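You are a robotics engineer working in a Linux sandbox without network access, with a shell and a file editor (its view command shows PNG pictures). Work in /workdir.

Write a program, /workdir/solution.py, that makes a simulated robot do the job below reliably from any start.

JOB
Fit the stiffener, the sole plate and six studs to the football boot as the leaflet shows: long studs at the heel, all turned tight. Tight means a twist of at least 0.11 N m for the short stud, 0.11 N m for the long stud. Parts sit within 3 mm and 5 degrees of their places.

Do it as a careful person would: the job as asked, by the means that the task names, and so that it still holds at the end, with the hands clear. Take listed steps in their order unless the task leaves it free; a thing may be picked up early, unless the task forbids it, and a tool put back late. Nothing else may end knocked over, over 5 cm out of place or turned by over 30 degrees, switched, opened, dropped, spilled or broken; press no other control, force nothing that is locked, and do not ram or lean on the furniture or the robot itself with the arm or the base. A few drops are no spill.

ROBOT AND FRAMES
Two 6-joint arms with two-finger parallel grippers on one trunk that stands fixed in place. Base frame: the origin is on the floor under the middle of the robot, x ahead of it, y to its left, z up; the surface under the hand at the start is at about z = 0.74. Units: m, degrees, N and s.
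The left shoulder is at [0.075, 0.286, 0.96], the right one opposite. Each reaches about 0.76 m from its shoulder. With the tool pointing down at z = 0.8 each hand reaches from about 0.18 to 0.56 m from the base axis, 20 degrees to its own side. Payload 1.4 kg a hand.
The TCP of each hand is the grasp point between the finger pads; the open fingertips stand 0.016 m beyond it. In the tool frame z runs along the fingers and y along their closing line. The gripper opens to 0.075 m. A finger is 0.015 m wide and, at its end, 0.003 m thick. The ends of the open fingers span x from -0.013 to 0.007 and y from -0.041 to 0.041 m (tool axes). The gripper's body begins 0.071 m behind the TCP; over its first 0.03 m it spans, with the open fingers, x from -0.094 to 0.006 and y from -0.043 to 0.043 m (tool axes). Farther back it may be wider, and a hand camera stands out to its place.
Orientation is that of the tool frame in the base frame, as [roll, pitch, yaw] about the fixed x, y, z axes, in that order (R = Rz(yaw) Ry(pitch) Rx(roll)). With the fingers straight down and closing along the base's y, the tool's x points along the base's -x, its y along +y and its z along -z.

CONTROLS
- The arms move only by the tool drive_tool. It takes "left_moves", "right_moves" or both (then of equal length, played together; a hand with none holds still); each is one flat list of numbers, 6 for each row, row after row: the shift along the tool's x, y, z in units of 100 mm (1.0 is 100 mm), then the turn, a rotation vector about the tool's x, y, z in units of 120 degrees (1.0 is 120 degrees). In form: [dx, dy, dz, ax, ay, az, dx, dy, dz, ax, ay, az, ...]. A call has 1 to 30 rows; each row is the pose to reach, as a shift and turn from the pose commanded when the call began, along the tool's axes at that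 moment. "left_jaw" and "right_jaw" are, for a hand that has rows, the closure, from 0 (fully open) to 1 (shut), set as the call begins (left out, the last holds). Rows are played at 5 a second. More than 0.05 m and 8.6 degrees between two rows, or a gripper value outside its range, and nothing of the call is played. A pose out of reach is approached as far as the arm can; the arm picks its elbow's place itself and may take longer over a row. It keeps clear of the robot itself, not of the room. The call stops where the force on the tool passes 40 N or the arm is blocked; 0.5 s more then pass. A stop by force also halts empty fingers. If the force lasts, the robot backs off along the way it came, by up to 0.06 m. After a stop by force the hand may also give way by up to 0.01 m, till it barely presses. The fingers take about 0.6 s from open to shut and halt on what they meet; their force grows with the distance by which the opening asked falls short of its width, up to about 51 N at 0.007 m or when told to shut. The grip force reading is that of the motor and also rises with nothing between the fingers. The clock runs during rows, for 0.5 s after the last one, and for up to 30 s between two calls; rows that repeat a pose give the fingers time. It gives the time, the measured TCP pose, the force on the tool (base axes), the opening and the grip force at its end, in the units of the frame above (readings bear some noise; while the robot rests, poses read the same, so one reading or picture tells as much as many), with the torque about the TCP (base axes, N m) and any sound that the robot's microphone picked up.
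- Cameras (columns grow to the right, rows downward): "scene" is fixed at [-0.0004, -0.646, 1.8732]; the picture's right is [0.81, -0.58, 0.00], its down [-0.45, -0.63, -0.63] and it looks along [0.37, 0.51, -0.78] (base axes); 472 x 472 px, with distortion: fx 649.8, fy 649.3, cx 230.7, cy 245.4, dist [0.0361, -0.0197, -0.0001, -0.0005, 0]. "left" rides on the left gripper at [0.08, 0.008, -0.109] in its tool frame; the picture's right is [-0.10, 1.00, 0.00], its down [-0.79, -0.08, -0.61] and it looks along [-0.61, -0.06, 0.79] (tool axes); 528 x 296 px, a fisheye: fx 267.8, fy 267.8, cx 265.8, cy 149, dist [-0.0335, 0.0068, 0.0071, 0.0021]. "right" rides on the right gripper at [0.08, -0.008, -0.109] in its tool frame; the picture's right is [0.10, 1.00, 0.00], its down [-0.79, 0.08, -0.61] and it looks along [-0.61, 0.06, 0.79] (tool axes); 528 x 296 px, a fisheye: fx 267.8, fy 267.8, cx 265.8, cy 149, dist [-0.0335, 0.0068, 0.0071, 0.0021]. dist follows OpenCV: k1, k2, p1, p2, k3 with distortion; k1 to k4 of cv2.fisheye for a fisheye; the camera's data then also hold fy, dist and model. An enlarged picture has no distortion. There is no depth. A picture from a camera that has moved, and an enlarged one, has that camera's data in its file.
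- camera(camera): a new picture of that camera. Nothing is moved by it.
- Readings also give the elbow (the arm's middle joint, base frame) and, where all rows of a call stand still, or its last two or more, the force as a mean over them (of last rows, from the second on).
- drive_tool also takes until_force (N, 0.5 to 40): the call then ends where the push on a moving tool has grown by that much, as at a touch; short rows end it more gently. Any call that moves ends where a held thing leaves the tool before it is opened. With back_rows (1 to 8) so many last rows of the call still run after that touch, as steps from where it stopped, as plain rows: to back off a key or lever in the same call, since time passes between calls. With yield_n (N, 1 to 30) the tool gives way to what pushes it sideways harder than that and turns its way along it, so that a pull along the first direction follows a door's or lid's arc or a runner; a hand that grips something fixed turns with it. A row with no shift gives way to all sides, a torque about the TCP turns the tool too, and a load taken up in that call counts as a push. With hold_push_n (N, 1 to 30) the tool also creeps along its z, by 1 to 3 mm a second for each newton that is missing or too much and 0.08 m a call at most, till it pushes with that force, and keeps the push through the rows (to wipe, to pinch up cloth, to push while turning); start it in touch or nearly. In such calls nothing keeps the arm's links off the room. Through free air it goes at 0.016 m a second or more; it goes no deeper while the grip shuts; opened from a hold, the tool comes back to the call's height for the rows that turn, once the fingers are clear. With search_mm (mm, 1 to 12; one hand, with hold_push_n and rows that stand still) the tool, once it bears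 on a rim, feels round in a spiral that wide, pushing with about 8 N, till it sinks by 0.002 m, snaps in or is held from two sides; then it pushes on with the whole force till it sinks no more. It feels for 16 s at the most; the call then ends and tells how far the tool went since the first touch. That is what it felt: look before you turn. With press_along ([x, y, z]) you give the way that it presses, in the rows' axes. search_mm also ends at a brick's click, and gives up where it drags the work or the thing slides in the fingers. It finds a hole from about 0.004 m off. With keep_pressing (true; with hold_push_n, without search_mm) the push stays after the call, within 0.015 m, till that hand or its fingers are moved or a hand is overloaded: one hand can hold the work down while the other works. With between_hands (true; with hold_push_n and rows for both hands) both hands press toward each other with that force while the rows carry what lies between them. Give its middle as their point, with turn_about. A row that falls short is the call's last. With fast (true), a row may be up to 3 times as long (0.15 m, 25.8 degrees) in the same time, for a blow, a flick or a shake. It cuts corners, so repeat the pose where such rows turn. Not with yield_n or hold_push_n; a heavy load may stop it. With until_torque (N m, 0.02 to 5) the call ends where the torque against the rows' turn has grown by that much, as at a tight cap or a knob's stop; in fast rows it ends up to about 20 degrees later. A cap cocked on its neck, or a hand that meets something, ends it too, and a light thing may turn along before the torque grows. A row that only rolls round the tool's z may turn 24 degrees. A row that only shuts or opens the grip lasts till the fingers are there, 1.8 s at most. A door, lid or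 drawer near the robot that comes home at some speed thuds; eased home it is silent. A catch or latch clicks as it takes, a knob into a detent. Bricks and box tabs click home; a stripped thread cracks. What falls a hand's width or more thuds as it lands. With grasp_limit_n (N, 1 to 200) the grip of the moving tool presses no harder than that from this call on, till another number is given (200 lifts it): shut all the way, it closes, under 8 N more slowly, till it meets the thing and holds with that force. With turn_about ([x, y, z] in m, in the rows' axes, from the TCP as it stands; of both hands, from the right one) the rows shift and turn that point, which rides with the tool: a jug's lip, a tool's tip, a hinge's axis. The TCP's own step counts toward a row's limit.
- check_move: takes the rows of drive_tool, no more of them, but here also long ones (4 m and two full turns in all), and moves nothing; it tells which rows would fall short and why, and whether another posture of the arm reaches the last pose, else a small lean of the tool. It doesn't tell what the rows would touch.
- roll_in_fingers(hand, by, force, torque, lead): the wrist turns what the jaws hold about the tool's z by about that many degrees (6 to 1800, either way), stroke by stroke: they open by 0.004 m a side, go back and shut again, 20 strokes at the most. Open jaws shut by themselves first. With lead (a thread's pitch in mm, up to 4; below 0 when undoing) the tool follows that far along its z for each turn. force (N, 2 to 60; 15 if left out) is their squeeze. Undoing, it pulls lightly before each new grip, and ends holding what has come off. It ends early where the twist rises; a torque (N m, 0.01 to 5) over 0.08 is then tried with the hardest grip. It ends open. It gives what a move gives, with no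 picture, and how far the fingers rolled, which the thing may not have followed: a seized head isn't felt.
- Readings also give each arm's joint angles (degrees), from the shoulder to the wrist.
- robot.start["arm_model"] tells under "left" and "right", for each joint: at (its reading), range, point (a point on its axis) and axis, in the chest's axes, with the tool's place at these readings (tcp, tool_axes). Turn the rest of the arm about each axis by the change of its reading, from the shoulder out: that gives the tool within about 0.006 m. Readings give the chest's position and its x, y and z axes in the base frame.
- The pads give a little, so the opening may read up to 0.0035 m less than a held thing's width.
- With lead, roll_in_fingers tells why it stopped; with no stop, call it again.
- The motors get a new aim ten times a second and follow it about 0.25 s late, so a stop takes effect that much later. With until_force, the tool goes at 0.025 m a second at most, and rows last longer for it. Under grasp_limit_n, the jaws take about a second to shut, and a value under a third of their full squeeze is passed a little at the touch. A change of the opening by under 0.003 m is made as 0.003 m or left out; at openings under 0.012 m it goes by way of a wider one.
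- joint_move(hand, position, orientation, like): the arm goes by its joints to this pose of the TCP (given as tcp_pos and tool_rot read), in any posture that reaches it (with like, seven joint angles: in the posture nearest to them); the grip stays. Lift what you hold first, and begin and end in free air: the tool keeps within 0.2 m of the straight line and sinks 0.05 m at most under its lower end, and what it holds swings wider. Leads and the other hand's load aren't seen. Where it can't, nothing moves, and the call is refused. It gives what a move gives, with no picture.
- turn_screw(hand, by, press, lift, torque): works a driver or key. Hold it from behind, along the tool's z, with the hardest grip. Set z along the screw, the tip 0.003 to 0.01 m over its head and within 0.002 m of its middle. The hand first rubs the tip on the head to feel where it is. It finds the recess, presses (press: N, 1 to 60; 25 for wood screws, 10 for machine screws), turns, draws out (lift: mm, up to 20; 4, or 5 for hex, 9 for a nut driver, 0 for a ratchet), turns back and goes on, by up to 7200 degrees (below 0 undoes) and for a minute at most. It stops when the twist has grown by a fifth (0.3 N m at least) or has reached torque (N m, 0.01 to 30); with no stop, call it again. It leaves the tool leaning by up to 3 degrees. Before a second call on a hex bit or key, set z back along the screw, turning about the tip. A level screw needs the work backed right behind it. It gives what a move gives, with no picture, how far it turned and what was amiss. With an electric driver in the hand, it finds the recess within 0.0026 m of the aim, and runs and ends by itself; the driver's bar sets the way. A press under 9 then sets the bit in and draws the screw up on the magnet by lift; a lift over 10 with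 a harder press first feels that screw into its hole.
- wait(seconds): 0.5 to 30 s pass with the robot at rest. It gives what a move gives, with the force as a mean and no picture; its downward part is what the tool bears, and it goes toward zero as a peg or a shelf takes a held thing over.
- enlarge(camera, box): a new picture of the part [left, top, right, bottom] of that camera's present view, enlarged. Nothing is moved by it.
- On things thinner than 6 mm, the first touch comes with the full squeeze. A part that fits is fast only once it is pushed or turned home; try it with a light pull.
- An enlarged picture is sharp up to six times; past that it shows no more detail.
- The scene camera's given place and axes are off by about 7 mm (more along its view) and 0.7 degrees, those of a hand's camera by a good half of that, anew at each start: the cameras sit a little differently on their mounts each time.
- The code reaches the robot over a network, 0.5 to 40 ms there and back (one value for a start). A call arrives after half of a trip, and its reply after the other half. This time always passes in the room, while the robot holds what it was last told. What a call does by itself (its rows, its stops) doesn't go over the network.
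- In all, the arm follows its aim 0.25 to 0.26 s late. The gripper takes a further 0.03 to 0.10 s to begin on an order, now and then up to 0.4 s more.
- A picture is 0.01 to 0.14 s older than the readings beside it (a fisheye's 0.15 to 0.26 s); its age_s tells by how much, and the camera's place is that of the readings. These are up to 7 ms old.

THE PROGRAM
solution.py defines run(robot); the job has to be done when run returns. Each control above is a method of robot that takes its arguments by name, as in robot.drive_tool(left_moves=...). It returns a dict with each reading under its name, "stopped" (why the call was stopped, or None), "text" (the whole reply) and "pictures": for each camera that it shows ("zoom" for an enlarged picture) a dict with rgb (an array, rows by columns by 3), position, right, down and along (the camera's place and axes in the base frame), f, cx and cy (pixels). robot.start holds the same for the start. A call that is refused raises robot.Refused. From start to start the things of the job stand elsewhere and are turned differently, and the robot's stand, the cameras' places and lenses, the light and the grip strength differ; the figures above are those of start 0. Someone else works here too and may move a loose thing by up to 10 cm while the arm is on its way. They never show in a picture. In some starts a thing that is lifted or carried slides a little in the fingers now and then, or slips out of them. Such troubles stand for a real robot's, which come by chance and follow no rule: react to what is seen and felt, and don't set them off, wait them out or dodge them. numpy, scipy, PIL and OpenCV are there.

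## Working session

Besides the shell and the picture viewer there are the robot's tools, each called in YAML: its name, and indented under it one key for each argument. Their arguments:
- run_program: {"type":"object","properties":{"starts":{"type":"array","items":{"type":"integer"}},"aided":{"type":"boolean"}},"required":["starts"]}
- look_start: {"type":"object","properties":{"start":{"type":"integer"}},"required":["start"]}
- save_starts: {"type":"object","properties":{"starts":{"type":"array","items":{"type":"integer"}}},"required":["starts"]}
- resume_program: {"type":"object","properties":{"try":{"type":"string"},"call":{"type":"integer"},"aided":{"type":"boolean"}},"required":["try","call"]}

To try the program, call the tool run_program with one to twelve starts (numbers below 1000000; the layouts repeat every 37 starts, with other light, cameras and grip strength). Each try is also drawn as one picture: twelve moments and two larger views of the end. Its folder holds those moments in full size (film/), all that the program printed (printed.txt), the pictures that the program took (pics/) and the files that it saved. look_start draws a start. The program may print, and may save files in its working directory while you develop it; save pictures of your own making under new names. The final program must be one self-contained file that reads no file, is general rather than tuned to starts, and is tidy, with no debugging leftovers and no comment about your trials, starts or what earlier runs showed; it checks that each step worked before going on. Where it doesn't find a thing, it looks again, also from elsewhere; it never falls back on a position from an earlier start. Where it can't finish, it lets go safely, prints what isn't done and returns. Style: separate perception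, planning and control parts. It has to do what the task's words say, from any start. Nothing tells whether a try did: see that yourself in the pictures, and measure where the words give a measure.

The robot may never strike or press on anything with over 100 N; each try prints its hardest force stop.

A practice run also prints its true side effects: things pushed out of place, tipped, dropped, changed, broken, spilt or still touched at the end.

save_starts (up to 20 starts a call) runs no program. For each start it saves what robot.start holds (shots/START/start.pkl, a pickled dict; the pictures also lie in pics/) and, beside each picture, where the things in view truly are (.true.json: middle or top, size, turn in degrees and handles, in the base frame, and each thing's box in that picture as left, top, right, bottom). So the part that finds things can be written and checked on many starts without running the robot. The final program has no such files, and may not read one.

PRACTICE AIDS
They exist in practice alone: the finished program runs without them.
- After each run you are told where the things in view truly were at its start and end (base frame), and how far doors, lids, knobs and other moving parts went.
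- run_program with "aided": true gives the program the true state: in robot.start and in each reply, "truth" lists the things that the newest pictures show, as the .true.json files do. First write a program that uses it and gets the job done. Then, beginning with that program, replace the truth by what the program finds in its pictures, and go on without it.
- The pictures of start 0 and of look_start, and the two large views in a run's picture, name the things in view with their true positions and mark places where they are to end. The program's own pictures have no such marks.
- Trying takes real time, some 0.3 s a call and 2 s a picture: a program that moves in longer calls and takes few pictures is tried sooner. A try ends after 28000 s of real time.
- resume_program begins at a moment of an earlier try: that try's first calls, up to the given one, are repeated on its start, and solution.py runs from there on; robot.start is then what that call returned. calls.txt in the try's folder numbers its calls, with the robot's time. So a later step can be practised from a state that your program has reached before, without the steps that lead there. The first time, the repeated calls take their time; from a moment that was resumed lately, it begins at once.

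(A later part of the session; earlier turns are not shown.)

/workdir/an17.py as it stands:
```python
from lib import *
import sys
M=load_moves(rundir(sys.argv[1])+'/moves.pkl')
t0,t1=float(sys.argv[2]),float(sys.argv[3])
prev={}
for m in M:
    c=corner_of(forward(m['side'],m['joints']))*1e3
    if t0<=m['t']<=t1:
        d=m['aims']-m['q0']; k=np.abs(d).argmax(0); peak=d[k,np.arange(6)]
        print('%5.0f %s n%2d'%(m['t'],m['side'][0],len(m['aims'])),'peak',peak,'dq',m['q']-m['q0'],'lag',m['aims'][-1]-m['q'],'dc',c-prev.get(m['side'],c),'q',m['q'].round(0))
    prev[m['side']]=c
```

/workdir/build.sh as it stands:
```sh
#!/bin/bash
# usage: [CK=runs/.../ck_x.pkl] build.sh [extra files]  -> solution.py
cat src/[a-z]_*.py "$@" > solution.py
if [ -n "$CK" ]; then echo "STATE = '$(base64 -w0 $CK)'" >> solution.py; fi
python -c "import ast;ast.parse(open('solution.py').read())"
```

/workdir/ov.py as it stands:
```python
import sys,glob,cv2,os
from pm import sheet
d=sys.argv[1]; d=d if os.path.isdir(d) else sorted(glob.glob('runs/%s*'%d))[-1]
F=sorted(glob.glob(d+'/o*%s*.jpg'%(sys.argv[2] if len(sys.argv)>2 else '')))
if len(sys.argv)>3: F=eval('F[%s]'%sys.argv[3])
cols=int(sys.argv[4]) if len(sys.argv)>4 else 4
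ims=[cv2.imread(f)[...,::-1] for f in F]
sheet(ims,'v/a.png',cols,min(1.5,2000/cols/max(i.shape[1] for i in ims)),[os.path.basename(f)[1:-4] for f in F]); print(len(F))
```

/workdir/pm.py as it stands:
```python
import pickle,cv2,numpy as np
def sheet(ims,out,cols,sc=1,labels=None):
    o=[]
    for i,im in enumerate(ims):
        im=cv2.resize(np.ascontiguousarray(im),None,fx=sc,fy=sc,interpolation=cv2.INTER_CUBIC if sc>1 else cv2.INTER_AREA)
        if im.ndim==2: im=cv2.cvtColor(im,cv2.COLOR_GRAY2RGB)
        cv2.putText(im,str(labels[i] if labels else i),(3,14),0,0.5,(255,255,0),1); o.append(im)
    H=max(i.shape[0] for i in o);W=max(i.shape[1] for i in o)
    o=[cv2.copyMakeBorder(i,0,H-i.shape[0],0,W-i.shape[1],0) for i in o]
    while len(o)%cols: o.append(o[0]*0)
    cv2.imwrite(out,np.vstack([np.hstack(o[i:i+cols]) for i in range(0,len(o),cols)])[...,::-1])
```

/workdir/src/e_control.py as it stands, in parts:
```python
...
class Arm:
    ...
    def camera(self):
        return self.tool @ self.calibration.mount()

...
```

```bash
cd /workdir && echo 12; python an17.py 035_start12 150 165 | cut -c1-230; echo 5; python an17.py 035_start5 150 167 | cut -c1-230; echo 6; python an17.py 035_start6 522 548 | cut -c1-230; grep -h -E "pressed \(|let go" runs/035_*/log.txt runs/031_*/printed.txt; python ov.py 035_start12 "" "32:46" 4
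```

```text
12
  152 l n 8 peak [-0.58 -3.31 -0.33  1.83 -0.36 -0.4 ] dq [-0.19 -0.36  0.01  0.08  0.01  0.  ] lag [-0.21 -0.04 -0.33  0.11 -0.37 -0.41] dc [-0.83 -1.82  3.06] q [-22.  54.  49.  58. -39.  65.]
  154 l n 9 peak [ 0.74 -0.05 -0.33  1.77 -0.31 -0.39] dq [ 0.38 -0.03  0.01  0.03 -0.01 -0.01] lag [ 0.19 -0.02 -0.34  0.07 -0.3  -0.38] dc [0.29 0.82 0.2 ] q [-21.  54.  49.  58. -39.  65.]
  156 l n 4 peak [ 0.19 -0.05 -0.33  1.85 -0.36 -0.4 ] dq [-0.01  0.02  0.    0.09  0.    0.  ] lag [ 0.2  -0.07 -0.33 -0.04 -0.36 -0.4 ] dc [-0.41  0.17 -0.22] q [-21.  54.  49.  58. -39.  65.]
  158 l n 7 peak [ 0.19  2.49 -0.33 -0.06 -0.36 -0.4 ] dq [ 0.02  0.85  0.15 -0.13 -0.1   0.01] lag [ 0.18  1.64 -0.47  0.07 -0.25 -0.4 ] dc [-1.78  0.5  -7.52] q [-21.  55.  50.  58. -39.  65.]
  160 l n 5 peak [ 0.2   2.24  0.33  0.84  0.93 -0.4 ] dq [ 0.09  0.24 -0.24  0.25 -0.2  -0.01] lag [ 0.11  1.99  0.57  0.59  1.13 -0.39] dc [ 0.36 -0.06 -0.41] q [-21.  55.  49.  59. -39.  65.]
  161 l n 3 peak [ 0.2  -0.05 -0.33 -0.06 -0.36 -0.4 ] dq [ 0.01 -0.09 -1.02  0.38  0.    0.  ] lag [ 0.19  0.04  0.69 -0.43 -0.37 -0.41] dc [ 2.35 -0.68  4.71] q [-21.  55.  48.  59. -39.  65.]
  162 l n 3 peak [ 0.19  0.04  0.69 -0.43 -0.37 -0.41] dq [-0.01  0.   -0.   -0.01 -0.    0.  ] lag [ 0.2   0.04  0.7  -0.42 -0.36 -0.41] dc [ 0.01 -0.02  0.01] q [-21.  55.  48.  59. -39.  65.]
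  164 l n 6 peak [ 0.19 -5.08 -0.37 -0.3  -0.35 -0.39] dq [ 0.01 -3.47 -0.22  0.06  0.01 -0.09] lag [ 0.17 -1.61 -0.15 -0.12 -0.34 -0.26] dc [ 4.61 -1.81 32.06] q [-21.  52.  48.  59. -39.  65.]
5
  151 l n 4 peak [ 0.23  2.88 -0.22  0.   -0.26  0.34] dq [ 0.03  0.09 -0.02 -0.02  0.01  0.  ] lag [ 0.21 -0.05 -0.2   0.03 -0.27  0.33] dc [ 0.18  0.24 -0.75] q [-21.  52.  55.  52. -43.  59.]
  153 l n 8 peak [-0.58 -0.13 -0.22  1.24 -0.2   0.35] dq [-0.29 -0.03 -0.29  0.33 -0.   -0.11] lag [-0.14 -0.11  0.07 -0.07 -0.2   0.46] dc [-0.01 -0.96  1.55] q [-21.  52.  55.  52. -43.  59.]
  155 l n 8 peak [ 0.6   3.07 -0.22  1.17 -0.24  0.05] dq [0.3  0.73 0.02 0.4  0.01 0.  ] lag [ 0.14 -0.59 -0.24 -0.22 -0.24  0.05] dc [-2.09  1.98 -7.36] q [-21.  53.  55.  53. -43.  59.]
  158 l n 9 peak [-0.6  -4.66  2.69 -2.81 -0.19 -2.1 ] dq [-0.29 -0.87  0.59 -0.87 -0.01 -1.01] lag [-0.17 -0.31  0.21 -0.25 -0.18 -0.09] dc [ 0.54 -1.46  5.56] q [-21.  52.  55.  52. -43.  58.]
  160 l n 7 peak [-0.11  2.17 -0.22  0.   -0.26 -0.38] dq [ 0.05  0.44  0.11 -0.01 -0.01  0.  ] lag [-0.16  1.73 -0.33  0.01 -0.25 -0.38] dc [-0.87  0.35 -3.69] q [-21.  53.  56.  52. -43.  58.]
  161 l n 5 peak [-0.1   2.07  0.44  0.97  1.18 -0.36] dq [-0.02  0.28  0.01  0.03  0.22 -0.  ] lag [-0.02  1.79  0.42  0.94  0.97 -0.33] dc [-0.32 -0.15 -2.38] q [-21.  53.  56.  52. -43.  58.]
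  162 l n 3 peak [-0.07 -0.13 -0.22  0.    0.43 -0.38] dq [ 0.07 -0.06 -0.04 -0.06 -0.1  -0.09] lag [-0.15 -0.08 -0.19  0.07  0.53 -0.29] dc [-0.01  0.3  -0.46] q [-21.  53.  56.  52. -43.  58.]
  164 l n 3 peak [-0.15 -0.08 -0.19  0.07  0.53 -0.29] dq [0. 0. 0. 0. 0. 0.] lag [-0.15 -0.08 -0.19  0.07  0.53 -0.29] dc [0. 0. 0.] q [-21.  53.  56.  52. -43.  58.]
  166 l n 6 peak [-0.08 -5.06 -0.24  0.04 -0.31 -0.35] dq [ 0.13 -4.    0.07 -0.14  0.01  0.11] lag [-0.06 -1.06 -0.3   0.11 -0.32 -0.46] dc [ 5.56 -1.25 36.09] q [-21.  49.  56.  52. -43.  58.]
  167 l n 3 peak [-0.06 -1.06 -0.3   0.11 -0.32 -0.46] dq [-0.04 -0.01 -0.   -0.   -0.01 -0.  ] lag [-0.02 -1.06 -0.3   0.11 -0.31 -0.45] dc [-0.01 -0.06  0.07] q [-21.  49.  56.  52. -43.  58.]
6
  524 r n30 peak [ 45.01  42.6  -96.64  46.96 -12.41  17.02] dq [ 44.83  40.07 -88.26  39.31 -12.    15.7 ] lag [ 0.18 -0.37  0.53 -0.93 -0.41 -0.59] dc [124.87 386.8  114.46] q [ 39.  48.  56.  33.  10. -12.]
  526 r n 6 peak [ 0.15  4.4  -1.99  1.89  1.    0.47] dq [-0.07  2.72 -0.81  1.18  0.41  0.  ] lag [ 0.15  1.68 -1.18  0.71  0.59  0.47] dc [ -3.1   -2.52 -24.71] q [ 39.  51.  55.  34.  11. -12.]
  529 r n 9 peak [ 0.88  2.87 -0.14 -1.91  0.42  0.32] dq [ 0.52  0.85 -0.13 -0.01 -0.02 -0.01] lag [ 0.12  0.08 -0.01 -0.49  0.44  0.33] dc [-3.65  3.26 -8.26] q [ 40.  51.  55.  34.  11. -12.]
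  531 r n10 peak [-0.84  1.51 -0.14 -1.99  0.38  0.27] dq [-0.48  0.01  0.   -0.2   0.    0.  ] lag [-0.21  0.09 -0.15 -0.18  0.37  0.27] dc [ 1.81 -1.4   0.1 ] q [ 39.  51.  55.  34.  11. -12.]
  533 r n 7 peak [-0.42 -0.06 -0.14 -0.15  0.39  0.28] dq [-0.01  0.01  0.   -0.   -0.   -0.  ] lag [-0.25 -0.07 -0.14 -0.14  0.39  0.28] dc [ 0.06 -0.06 -0.17] q [ 39.  51.  55.  34.  11. -12.]
  535 r n 7 peak [-0.17  2.   -0.14 -0.15  0.38  0.27] dq [-0.35  0.67 -0.57 -0.95 -0.18 -0.29] lag [0.18 1.33 0.42 0.8  0.56 0.56] dc [7.37 0.23 0.06] q [ 39.  52.  55.  33.  10. -12.]
  537 r n 5 peak [-0.17  2.74  0.95  2.81 -0.38 -0.33] dq [-0.14  0.17  0.11  0.52 -0.01 -0.2 ] lag [-0.03  2.57  0.84  2.28 -0.37 -0.13] dc [-0.6  -1.94 -2.32] q [ 39.  52.  55.  33.  10. -12.]
  539 r n 7 peak [  4.97   3.29   3.92   4.43 -22.9   27.13] dq [  4.64   0.66  -1.3    1.07 -21.9   26.4 ] lag [ 0.34  2.62  0.08  3.37 -1.01  0.73] dc [-0.05 -0.03 -0.67] q [ 44.  53.  54.  34. -11.  14.]
  540 r n 3 peak [ 0.03 -0.06 -0.14 -0.15 -0.27  0.32] dq [-0.23 -0.13 -0.05 -0.04 -0.01  0.1 ] lag [ 0.25  0.07 -0.09 -0.11 -0.26  0.22] dc [-0.51 -0.37 -0.35] q [ 43.  53.  53.  34. -12.  14.]
  542 r n 7 peak [-0.17 -2.01 -0.14 -0.15 -0.27  0.32] dq [-0.09 -0.08 -0.09  0.    0.    0.  ] lag [-0.08 -1.92 -0.06 -0.15 -0.27  0.32] dc [ 0.55 -0.12  0.42] q [ 43.  53.  53.  34. -11.  14.]
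  543 r n 3 peak [-0.17 -0.06 -0.14 -0.15 -0.26  0.32] dq [-0.    0.02  0.2  -0.21  0.    0.  ] lag [-0.17 -0.07 -0.34  0.06 -0.26  0.32] dc [-0.14  0.03 -0.1 ] q [ 43.  53.  54.  34. -11.  14.]
  545 r n 3 peak [-0.17 -0.07 -0.34  0.06 -0.26  0.32] dq [ 0.06  0.07 -0.06  0.05 -0.02 -0.01] lag [-0.23 -0.15 -0.28  0.01 -0.25  0.33] dc [ 0.06  0.11 -0.31] q [ 43.  53.  54.  34. -12.  14.]
  546 r n 5 peak [-0.16 -3.63 -0.21 -0.17 -0.25  0.28] dq [-0.11 -1.86 -0.   -0.02  0.    0.  ] lag [ 0.01 -1.77 -0.14 -0.14 -0.25  0.24] dc [ 2.14  0.86 18.16] q [ 43.  51.  54.  34. -12.  14.]
  136  130 pressed (-0.1 0.6 0.8 | 0.2 0.5 -0.1)
  140  137 let go (0.3 0.5 0.3 | -0.8 0.2 0.1)
  208  192 pressed (0.4 -0.7 0.4 | 0.1 0.0 -0.2)
  212  197 let go (0.4 -0.7 0.3 | 0.1 -0.0 -0.2)
  192  173 pressed (0.3 0.7 0.4 | -0.4 0.3 -0.0)
  196  180 let go (0.5 0.5 0.2 | -0.9 0.1 0.2)
  261  233 pressed (0.1 0.2 -0.0 | 0.1 0.0 0.1)
  265  238 let go (0.2 0.1 0.1 | 0.1 0.0 0.1)
  160  156 pressed (0.5 0.2 0.7 | -1.1 0.1 0.1)
  164  163 let go (-0.5 2.0 1.1 | 4.3 -0.2 0.6)
  154  135 pressed (0.1 0.6 0.5 | 0.1 0.4 -0.2)
  159  142 let go (0.2 0.4 0.4 | -0.5 0.3 0.3)
  218  189 pressed (-0.4 0.1 0.4 | 0.1 -0.0 0.1)
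  223  194 let go (-0.3 0.1 0.3 | 0.0 0.0 0.1)
  158  142 pressed (0.5 -0.5 0.4 | -3.6 0.5 0.3)
  196  182 pressed (0.7 0.1 0.4 | -0.7 0.2 0.1)
  200  189 let go (0.5 -0.1 0.2 | -2.3 0.1 0.4)
  257  238 pressed (0.3 0.1 0.2 | 0.0 -0.0 -0.0)
  261  243 let go (0.2 0.2 0.1 | 0.0 -0.0 -0.0)
  132  125 pressed (0.1 0.5 0.7 | -0.2 0.5 -0.2)
  136  132 let go (0.3 0.5 0.4 | -0.2 0.1 0.0)
  212  196 pressed (1.0 -0.5 0.3 | 0.1 0.0 0.0)
  216  201 let go (0.9 -0.4 0.2 | 0.1 0.0 -0.0)
  141  126 pressed (-0.6 -0.7 1.9 | 0.7 -0.1 -0.1)
  154  142 pressed (-0.5 1.7 -0.9 | 0.1 1.3 0.6)
  181  167 pressed (-0.2 0.6 0.5 | -0.3 0.2 -0.2)
  185  174 let go (-0.5 0.6 0.1 | -1.0 0.0 0.1)
  269  240 pressed (-0.2 -0.9 0.4 | 0.1 0.1 0.0)
  273  245 let go (-0.2 -0.9 0.2 | 0.1 0.0 0.0)
  161  146 pressed (-0.3 -0.4 0.7 | -1.0 0.6 0.6)
  166  153 let go (-0.4 -0.8 0.2 | -3.6 0.6 0.9)
  135  130 pressed (0.1 0.2 0.5 | -0.2 0.3 0.2)
  139  137 let go (-0.2 0.2 0.3 | -0.8 0.1 0.3)
  182  173 pressed (-0.2 -0.5 0.2 | 0.0 0.0 0.2)
  186  178 let go (-0.2 -0.5 0.2 | 0.1 0.0 0.2)
  163  149 pressed (0.2 0.5 0.6 | 0.0 0.5 -0.1)
  167  156 let go (0.4 0.2 0.4 | -0.9 0.3 0.4)
  234  210 pressed (0.3 -0.1 1.0 | 0.9 -0.2 -0.1)
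  238  215 let go (0.3 -0.2 0.2 | 0.1 0.0 -0.2)
  146  132 pressed (0.5 0.5 0.6 | -0.0 0.3 -0.1)
  150  139 let go (0.5 0.4 0.3 | -0.0 0.2 0.3)
  219  196 pressed (0.3 -0.2 0.2 | 0.0 0.0 0.2)
  223  201 let go (0.3 -0.1 0.1 | 0.1 0.0 0.1)
  139  138 pressed (0.4 0.5 0.7 | -0.0 0.3 -0.2)
  143  145 let go (0.5 0.5 0.3 | -0.2 0.2 0.2)
  230  211 pressed (-0.0 -0.2 0.4 | 0.2 0.1 0.5)
  234  216 let go (-0.0 -0.2 0.2 | -0.0 0.1 0.4)
  144  135 pressed (-0.1 0.2 0.8 | 0.5 -0.1 0.3)
  148  142 let go (-0.2 0.1 0.3 | -0.8 0.3 0.4)
  218  200 pressed (0.1 -0.2 0.3 | 0.1 -0.1 -0.4)
  222  205 let go (0.0 -0.1 -0.0 | 0.1 0.0 -0.4)
  159  135 pressed (-0.2 0.5 0.8 | -0.1 0.5 0.0)
  163  142 let go (0.0 0.5 0.3 | -0.2 0.2 0.2)
  208  180 pressed (-0.3 -0.4 0.2 | 0.0 0.0 -0.3)
  212  185 let go (-0.3 -0.4 0.2 | 0.1 0.0 -0.3)
  127  115 pressed (-0.5 2.0 -0.8 | 0.7 1.9 0.8)
  174  166 pressed (-0.2 0.3 0.7 | 0.3 0.4 -0.5)
  178  173 let go (-0.2 0.2 0.5 | -0.3 0.3 -0.2)
14
```

View /workdir/v/a.png

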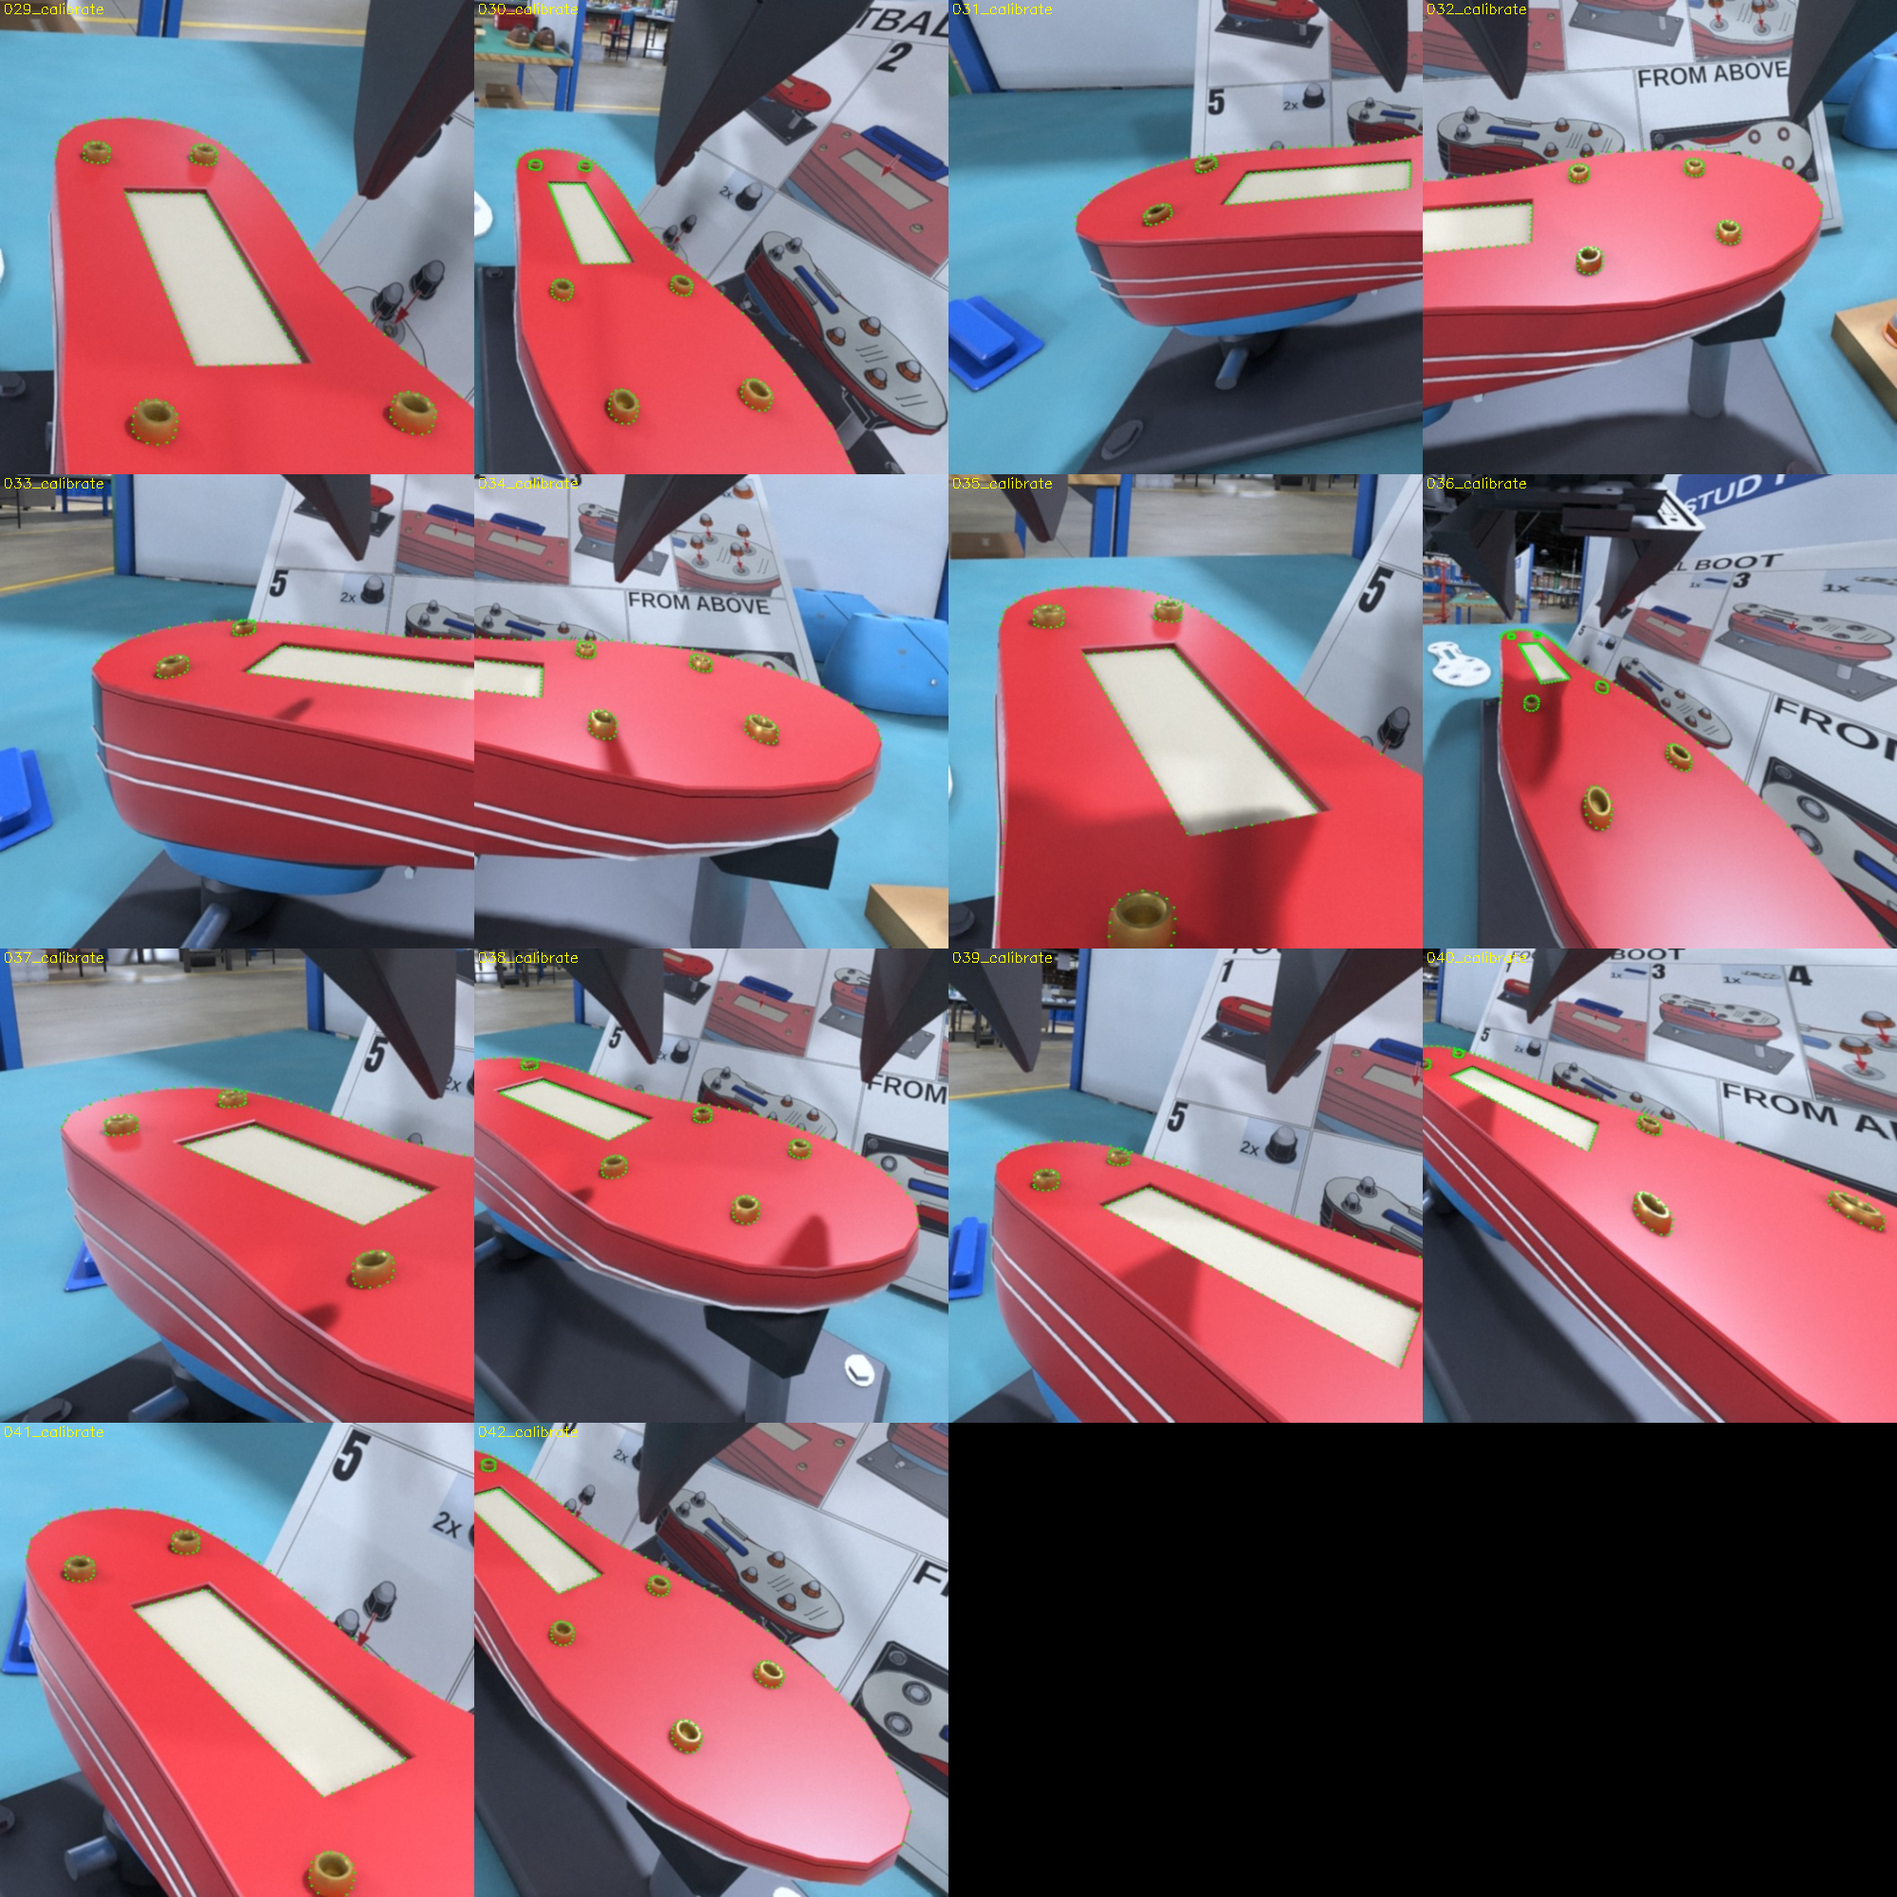

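```bash
cd /workdir && python - <<'EOF'
import glob,cv2,os
from pm import sheet
F=[glob.glob('runs/035_start12/o%03d*'%k)[0] for k in (59,62,63,66)]+[glob.glob('runs/035_start5/o%03d*'%k)[0] for k in (69,72,73,76)]+sorted(glob.glob('runs/035_start6/o*'))[-4:]
ims=[cv2.imread(f)[...,::-1] for f in F]
sheet(ims,'v/a.png',4,min(1.5,480/max(i.shape[1] for i in ims)),[os.path.basename(f)[1:-4] for f in F])
EOF
tail -22 runs/035_start6/log.txt | cut -c1-200; tail -12 runs/035_start6/calls.txt
```

```text
  502  385 transfer 0 40 30.1004 56 hex 30.0
  506  387   o141 r stud block [ 393.78 -229.71  738.16] yaw 59.8 tilt 0.3 0.91 145
  506  387 approach (1.9 -2.1 5.9 | 0.0 0.0 -0.1) 40.7536
  514  393   o142 r stud block [ 393.89 -229.66  738.26] yaw 59.8 tilt 0.3 0.89 140
  514  393 approach (0.2 -0.9 0.5 | 0.0 0.0 -0.0) 40.2746
  516  394 gap 0.013
CHECKPOINT held4 395
  526  398   o143 r stud [514.6   97.06 887.35] yaw 56.1 tilt 1.3 0.86 42
  526  398       plate 1.00 51 (0.0 -0.6 0.3 | -0.1 0.2 0.1) (1.3 2.0 18.0 | 0.8 -1.8 145.9)
  526  399   o144 l stud [496.51 100.23 888.5 ] yaw 55.8 tilt 1.5 0.90 37
  526  399       plate 0.96 90 (-0.2 -1.4 -0.2 | -0.2 0.1 -0.1) (0.7 1.8 17.9 | 1.1 -1.9 145.7)
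  526  399 hover miss [ -1.08  -2.19 -13.49] (1.1 2.1 17.8 | 0.9 -1.9 145.8) model (0.5 1.8 18.4 | 1.3 -1.2 145.9)
  533  403   o145 r stud [512.82  98.84 879.06] yaw 56.3 tilt 0.8 0.88 42
  533  403       plate 0.98 49 (0.2 -0.5 0.5 | -0.1 0.2 0.1) (-0.6 0.1 9.4 | 0.0 -1.3 146.2)
  533  404   o146 l stud [494.43 102.56 880.51] yaw 55.4 tilt 0.9 0.88 36
  533  404       plate 0.95 72 (-0.5 -1.5 0.1 | -0.2 0.1 -0.1) (-1.2 -0.1 9.6 | -0.2 -1.5 145.2)
  533  404 hover miss [ 0.67 -0.26 -5.09] (-0.7 0.2 9.4 | -0.1 -1.3 145.7) model (-1.3 0.0 10.1 | 0.5 -0.7 146.1)
  537  406 pressed model (0.4 6.8 7.8 | 1.0 -1.3 145.9)
  542  409 pulled 0.422
CHECKPOINT started4 412
CHECKPOINT step9 413
All parts are fitted and tight.
404 533.4 s enlarge
405 535.4 s drive_tool
406 536.9 s drive_tool
407 538.8 s drive_tool
408 539.9 s drive_tool
409 541.8 s drive_tool
410 543.0 s drive_tool
411 544.7 s drive_tool
412 546.2 s drive_tool
413 550.8 s drive_tool
414 554.3 s drive_tool
415 555.6 s drive_tool
```

View /workdir/v/a.png

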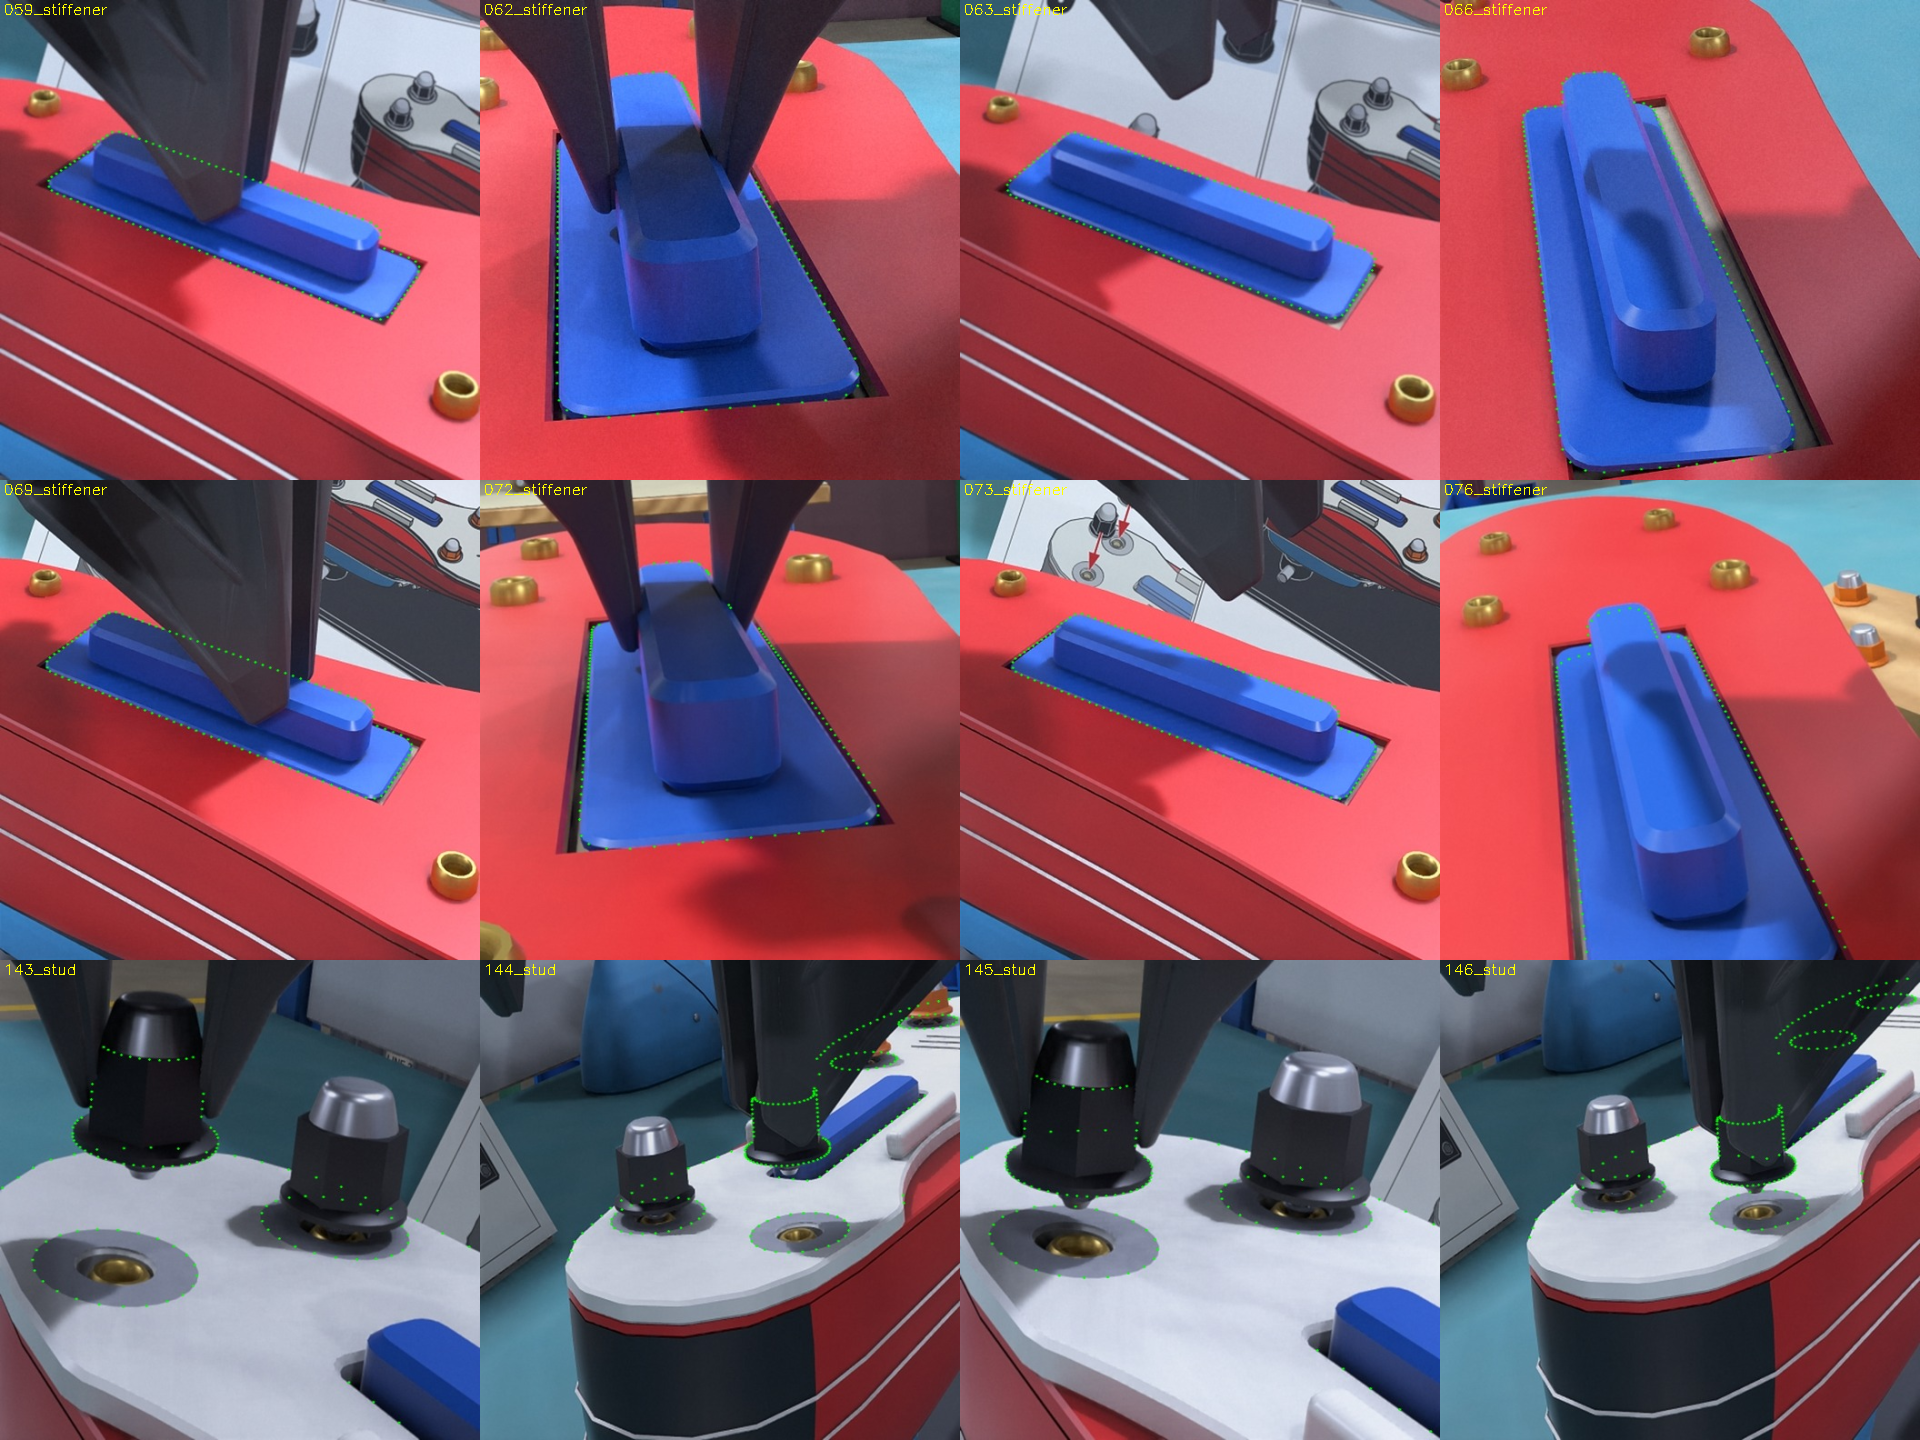

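View /workdir/runs/035_start6/film.png

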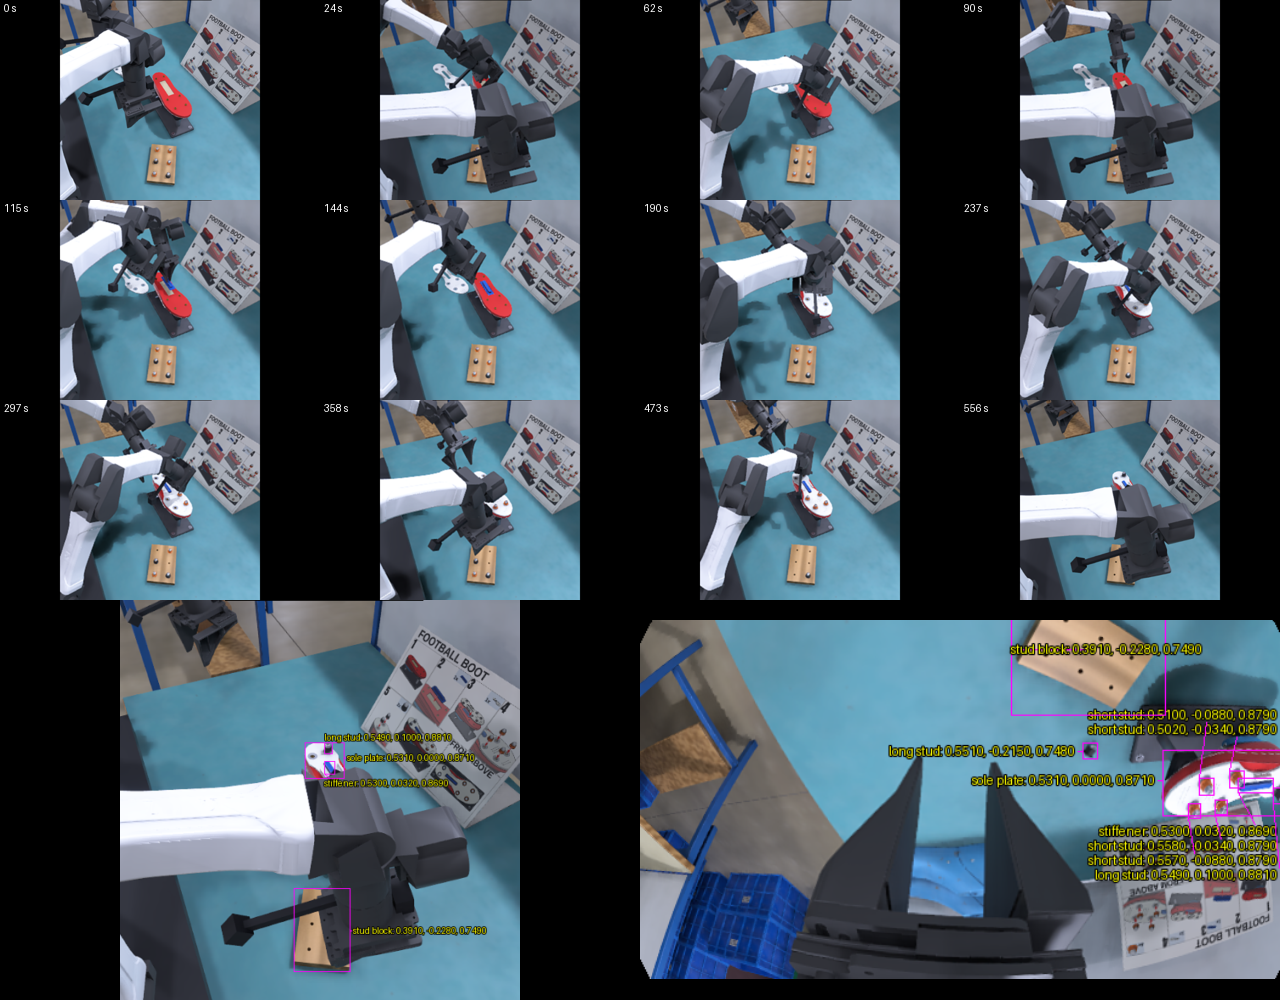

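```bash
cd /workdir && cat > exp_g.py <<'EOF'

def run(robot):
    print(robot.start['text'])
    for c in ('left', 'right'):
        p = robot.camera(camera=c)['pictures'][c]
        cv2.imwrite('o1_%s.jpg' % c, p['rgb'][::-1, ::-1, ::-1])
        box = [200, 120, 340, 260] if c == 'right' else [180, 30, 360, 210]
        cv2.imwrite('o2_%s.jpg' % c, robot.enlarge(camera=c, box=box)['pictures']['zoom']['rgb'][::-1, ::-1, ::-1])
EOF
./build.sh dbg.py exp_g.py
```

```text
(no output)
```

resume_program:
  try: "035_start6"
  call: 405

```text
start 6: the program ran to its end; ended at 535 s after 4 calls; force stops 0; side effects: boot stud5 is still touched; picture: runs/036_start6/film.png
truly, at the start (base frame, m): stiffener middle [0.574, 0.193, 0.746], turned -98.0 degrees; sole plate middle [0.439, 0.285, 0.746], turned -77.0 degrees; short stud middle [0.394, -0.172, 0.763], turned -120.0 degrees; short stud middle [0.344, -0.259, 0.763], turned -120.0 degrees; short stud middle [0.438, -0.197, 0.763], turned -120.0 degrees; short stud middle [0.413, -0.241, 0.763], turned -120.0 degrees; long stud middle [0.369, -0.215, 0.765], turned -120.0 degrees; long stud middle [0.387, -0.284, 0.765], turned -120.0 degrees; stud block middle [0.391, -0.228, 0.749], turned -120.0 degrees
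truly, at the end (base frame, m): stiffener middle [0.53, 0.032, 0.869], turned -90.0 degrees; sole plate middle [0.531, 0.0, 0.871], turned -90.0 degrees; short stud middle [0.558, -0.034, 0.879], turned -136.0 degrees; short stud middle [0.502, -0.034, 0.879], turned 166.0 degrees; short stud middle [0.51, -0.088, 0.879], turned -140.0 degrees; short stud middle [0.557, -0.088, 0.879], turned -141.0 degrees; long stud middle [0.549, 0.1, 0.881], turned -65.0 degrees; long stud middle [0.518, 0.099, 0.884], turned -96.0 degrees; leaflet middle [0.859, 0.081, 0.873], turned -84.0 degrees; stud block middle [0.391, -0.228, 0.749], turned -120.0 degrees
t: 535.4
left_tcp_pos: [0.4311, 0.215, 0.9771]
left_tool_rot: [175.4, 51.4, 116.6]
left_force: [1.0, 0.7, -0.2]
left_mean force: [1.84, 1.23, 0.07]
left_moment: [-0.03, 0.02, -0.04]
left_finger_gap: 0.0748
left_grip_force: 0.1
left_joint angles: [0.0, 0.9, 0.0, 113.7, 31.3, 48.7, -48.1]
left_elbow: [0.084, 0.3001, 1.224]
right_tcp_pos: [0.5154, 0.0962, 0.8991]
right_tool_rot: [-179.7, 41.7, -124.7]
right_force: [-5.2, -4.2, 0.3]
right_mean force: [-5.85, -4.58, 0.11]
right_moment: [-0.02, -0.12, -0.02]
right_finger_gap: 0.0132
right_grip_force: 59.5
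right_joint angles: [39.0, 52.1, 0.0, 54.7, 32.6, 79.6, -12.3]
right_elbow: [0.237, -0.156, 1.122]
right joints allow a turn about the tool's z of: [130.0, -100.0]
chest position: [0.0, 0.0001, 0.9601]
chest axes: [[1.0, 0.0, 0.0], [0.0, 1.0, 0.0], [0.0, 0.0, 1.0]]
```

```bash
cd /workdir; python ov.py 036_start6 "" ":" 2
```

```text
4
```

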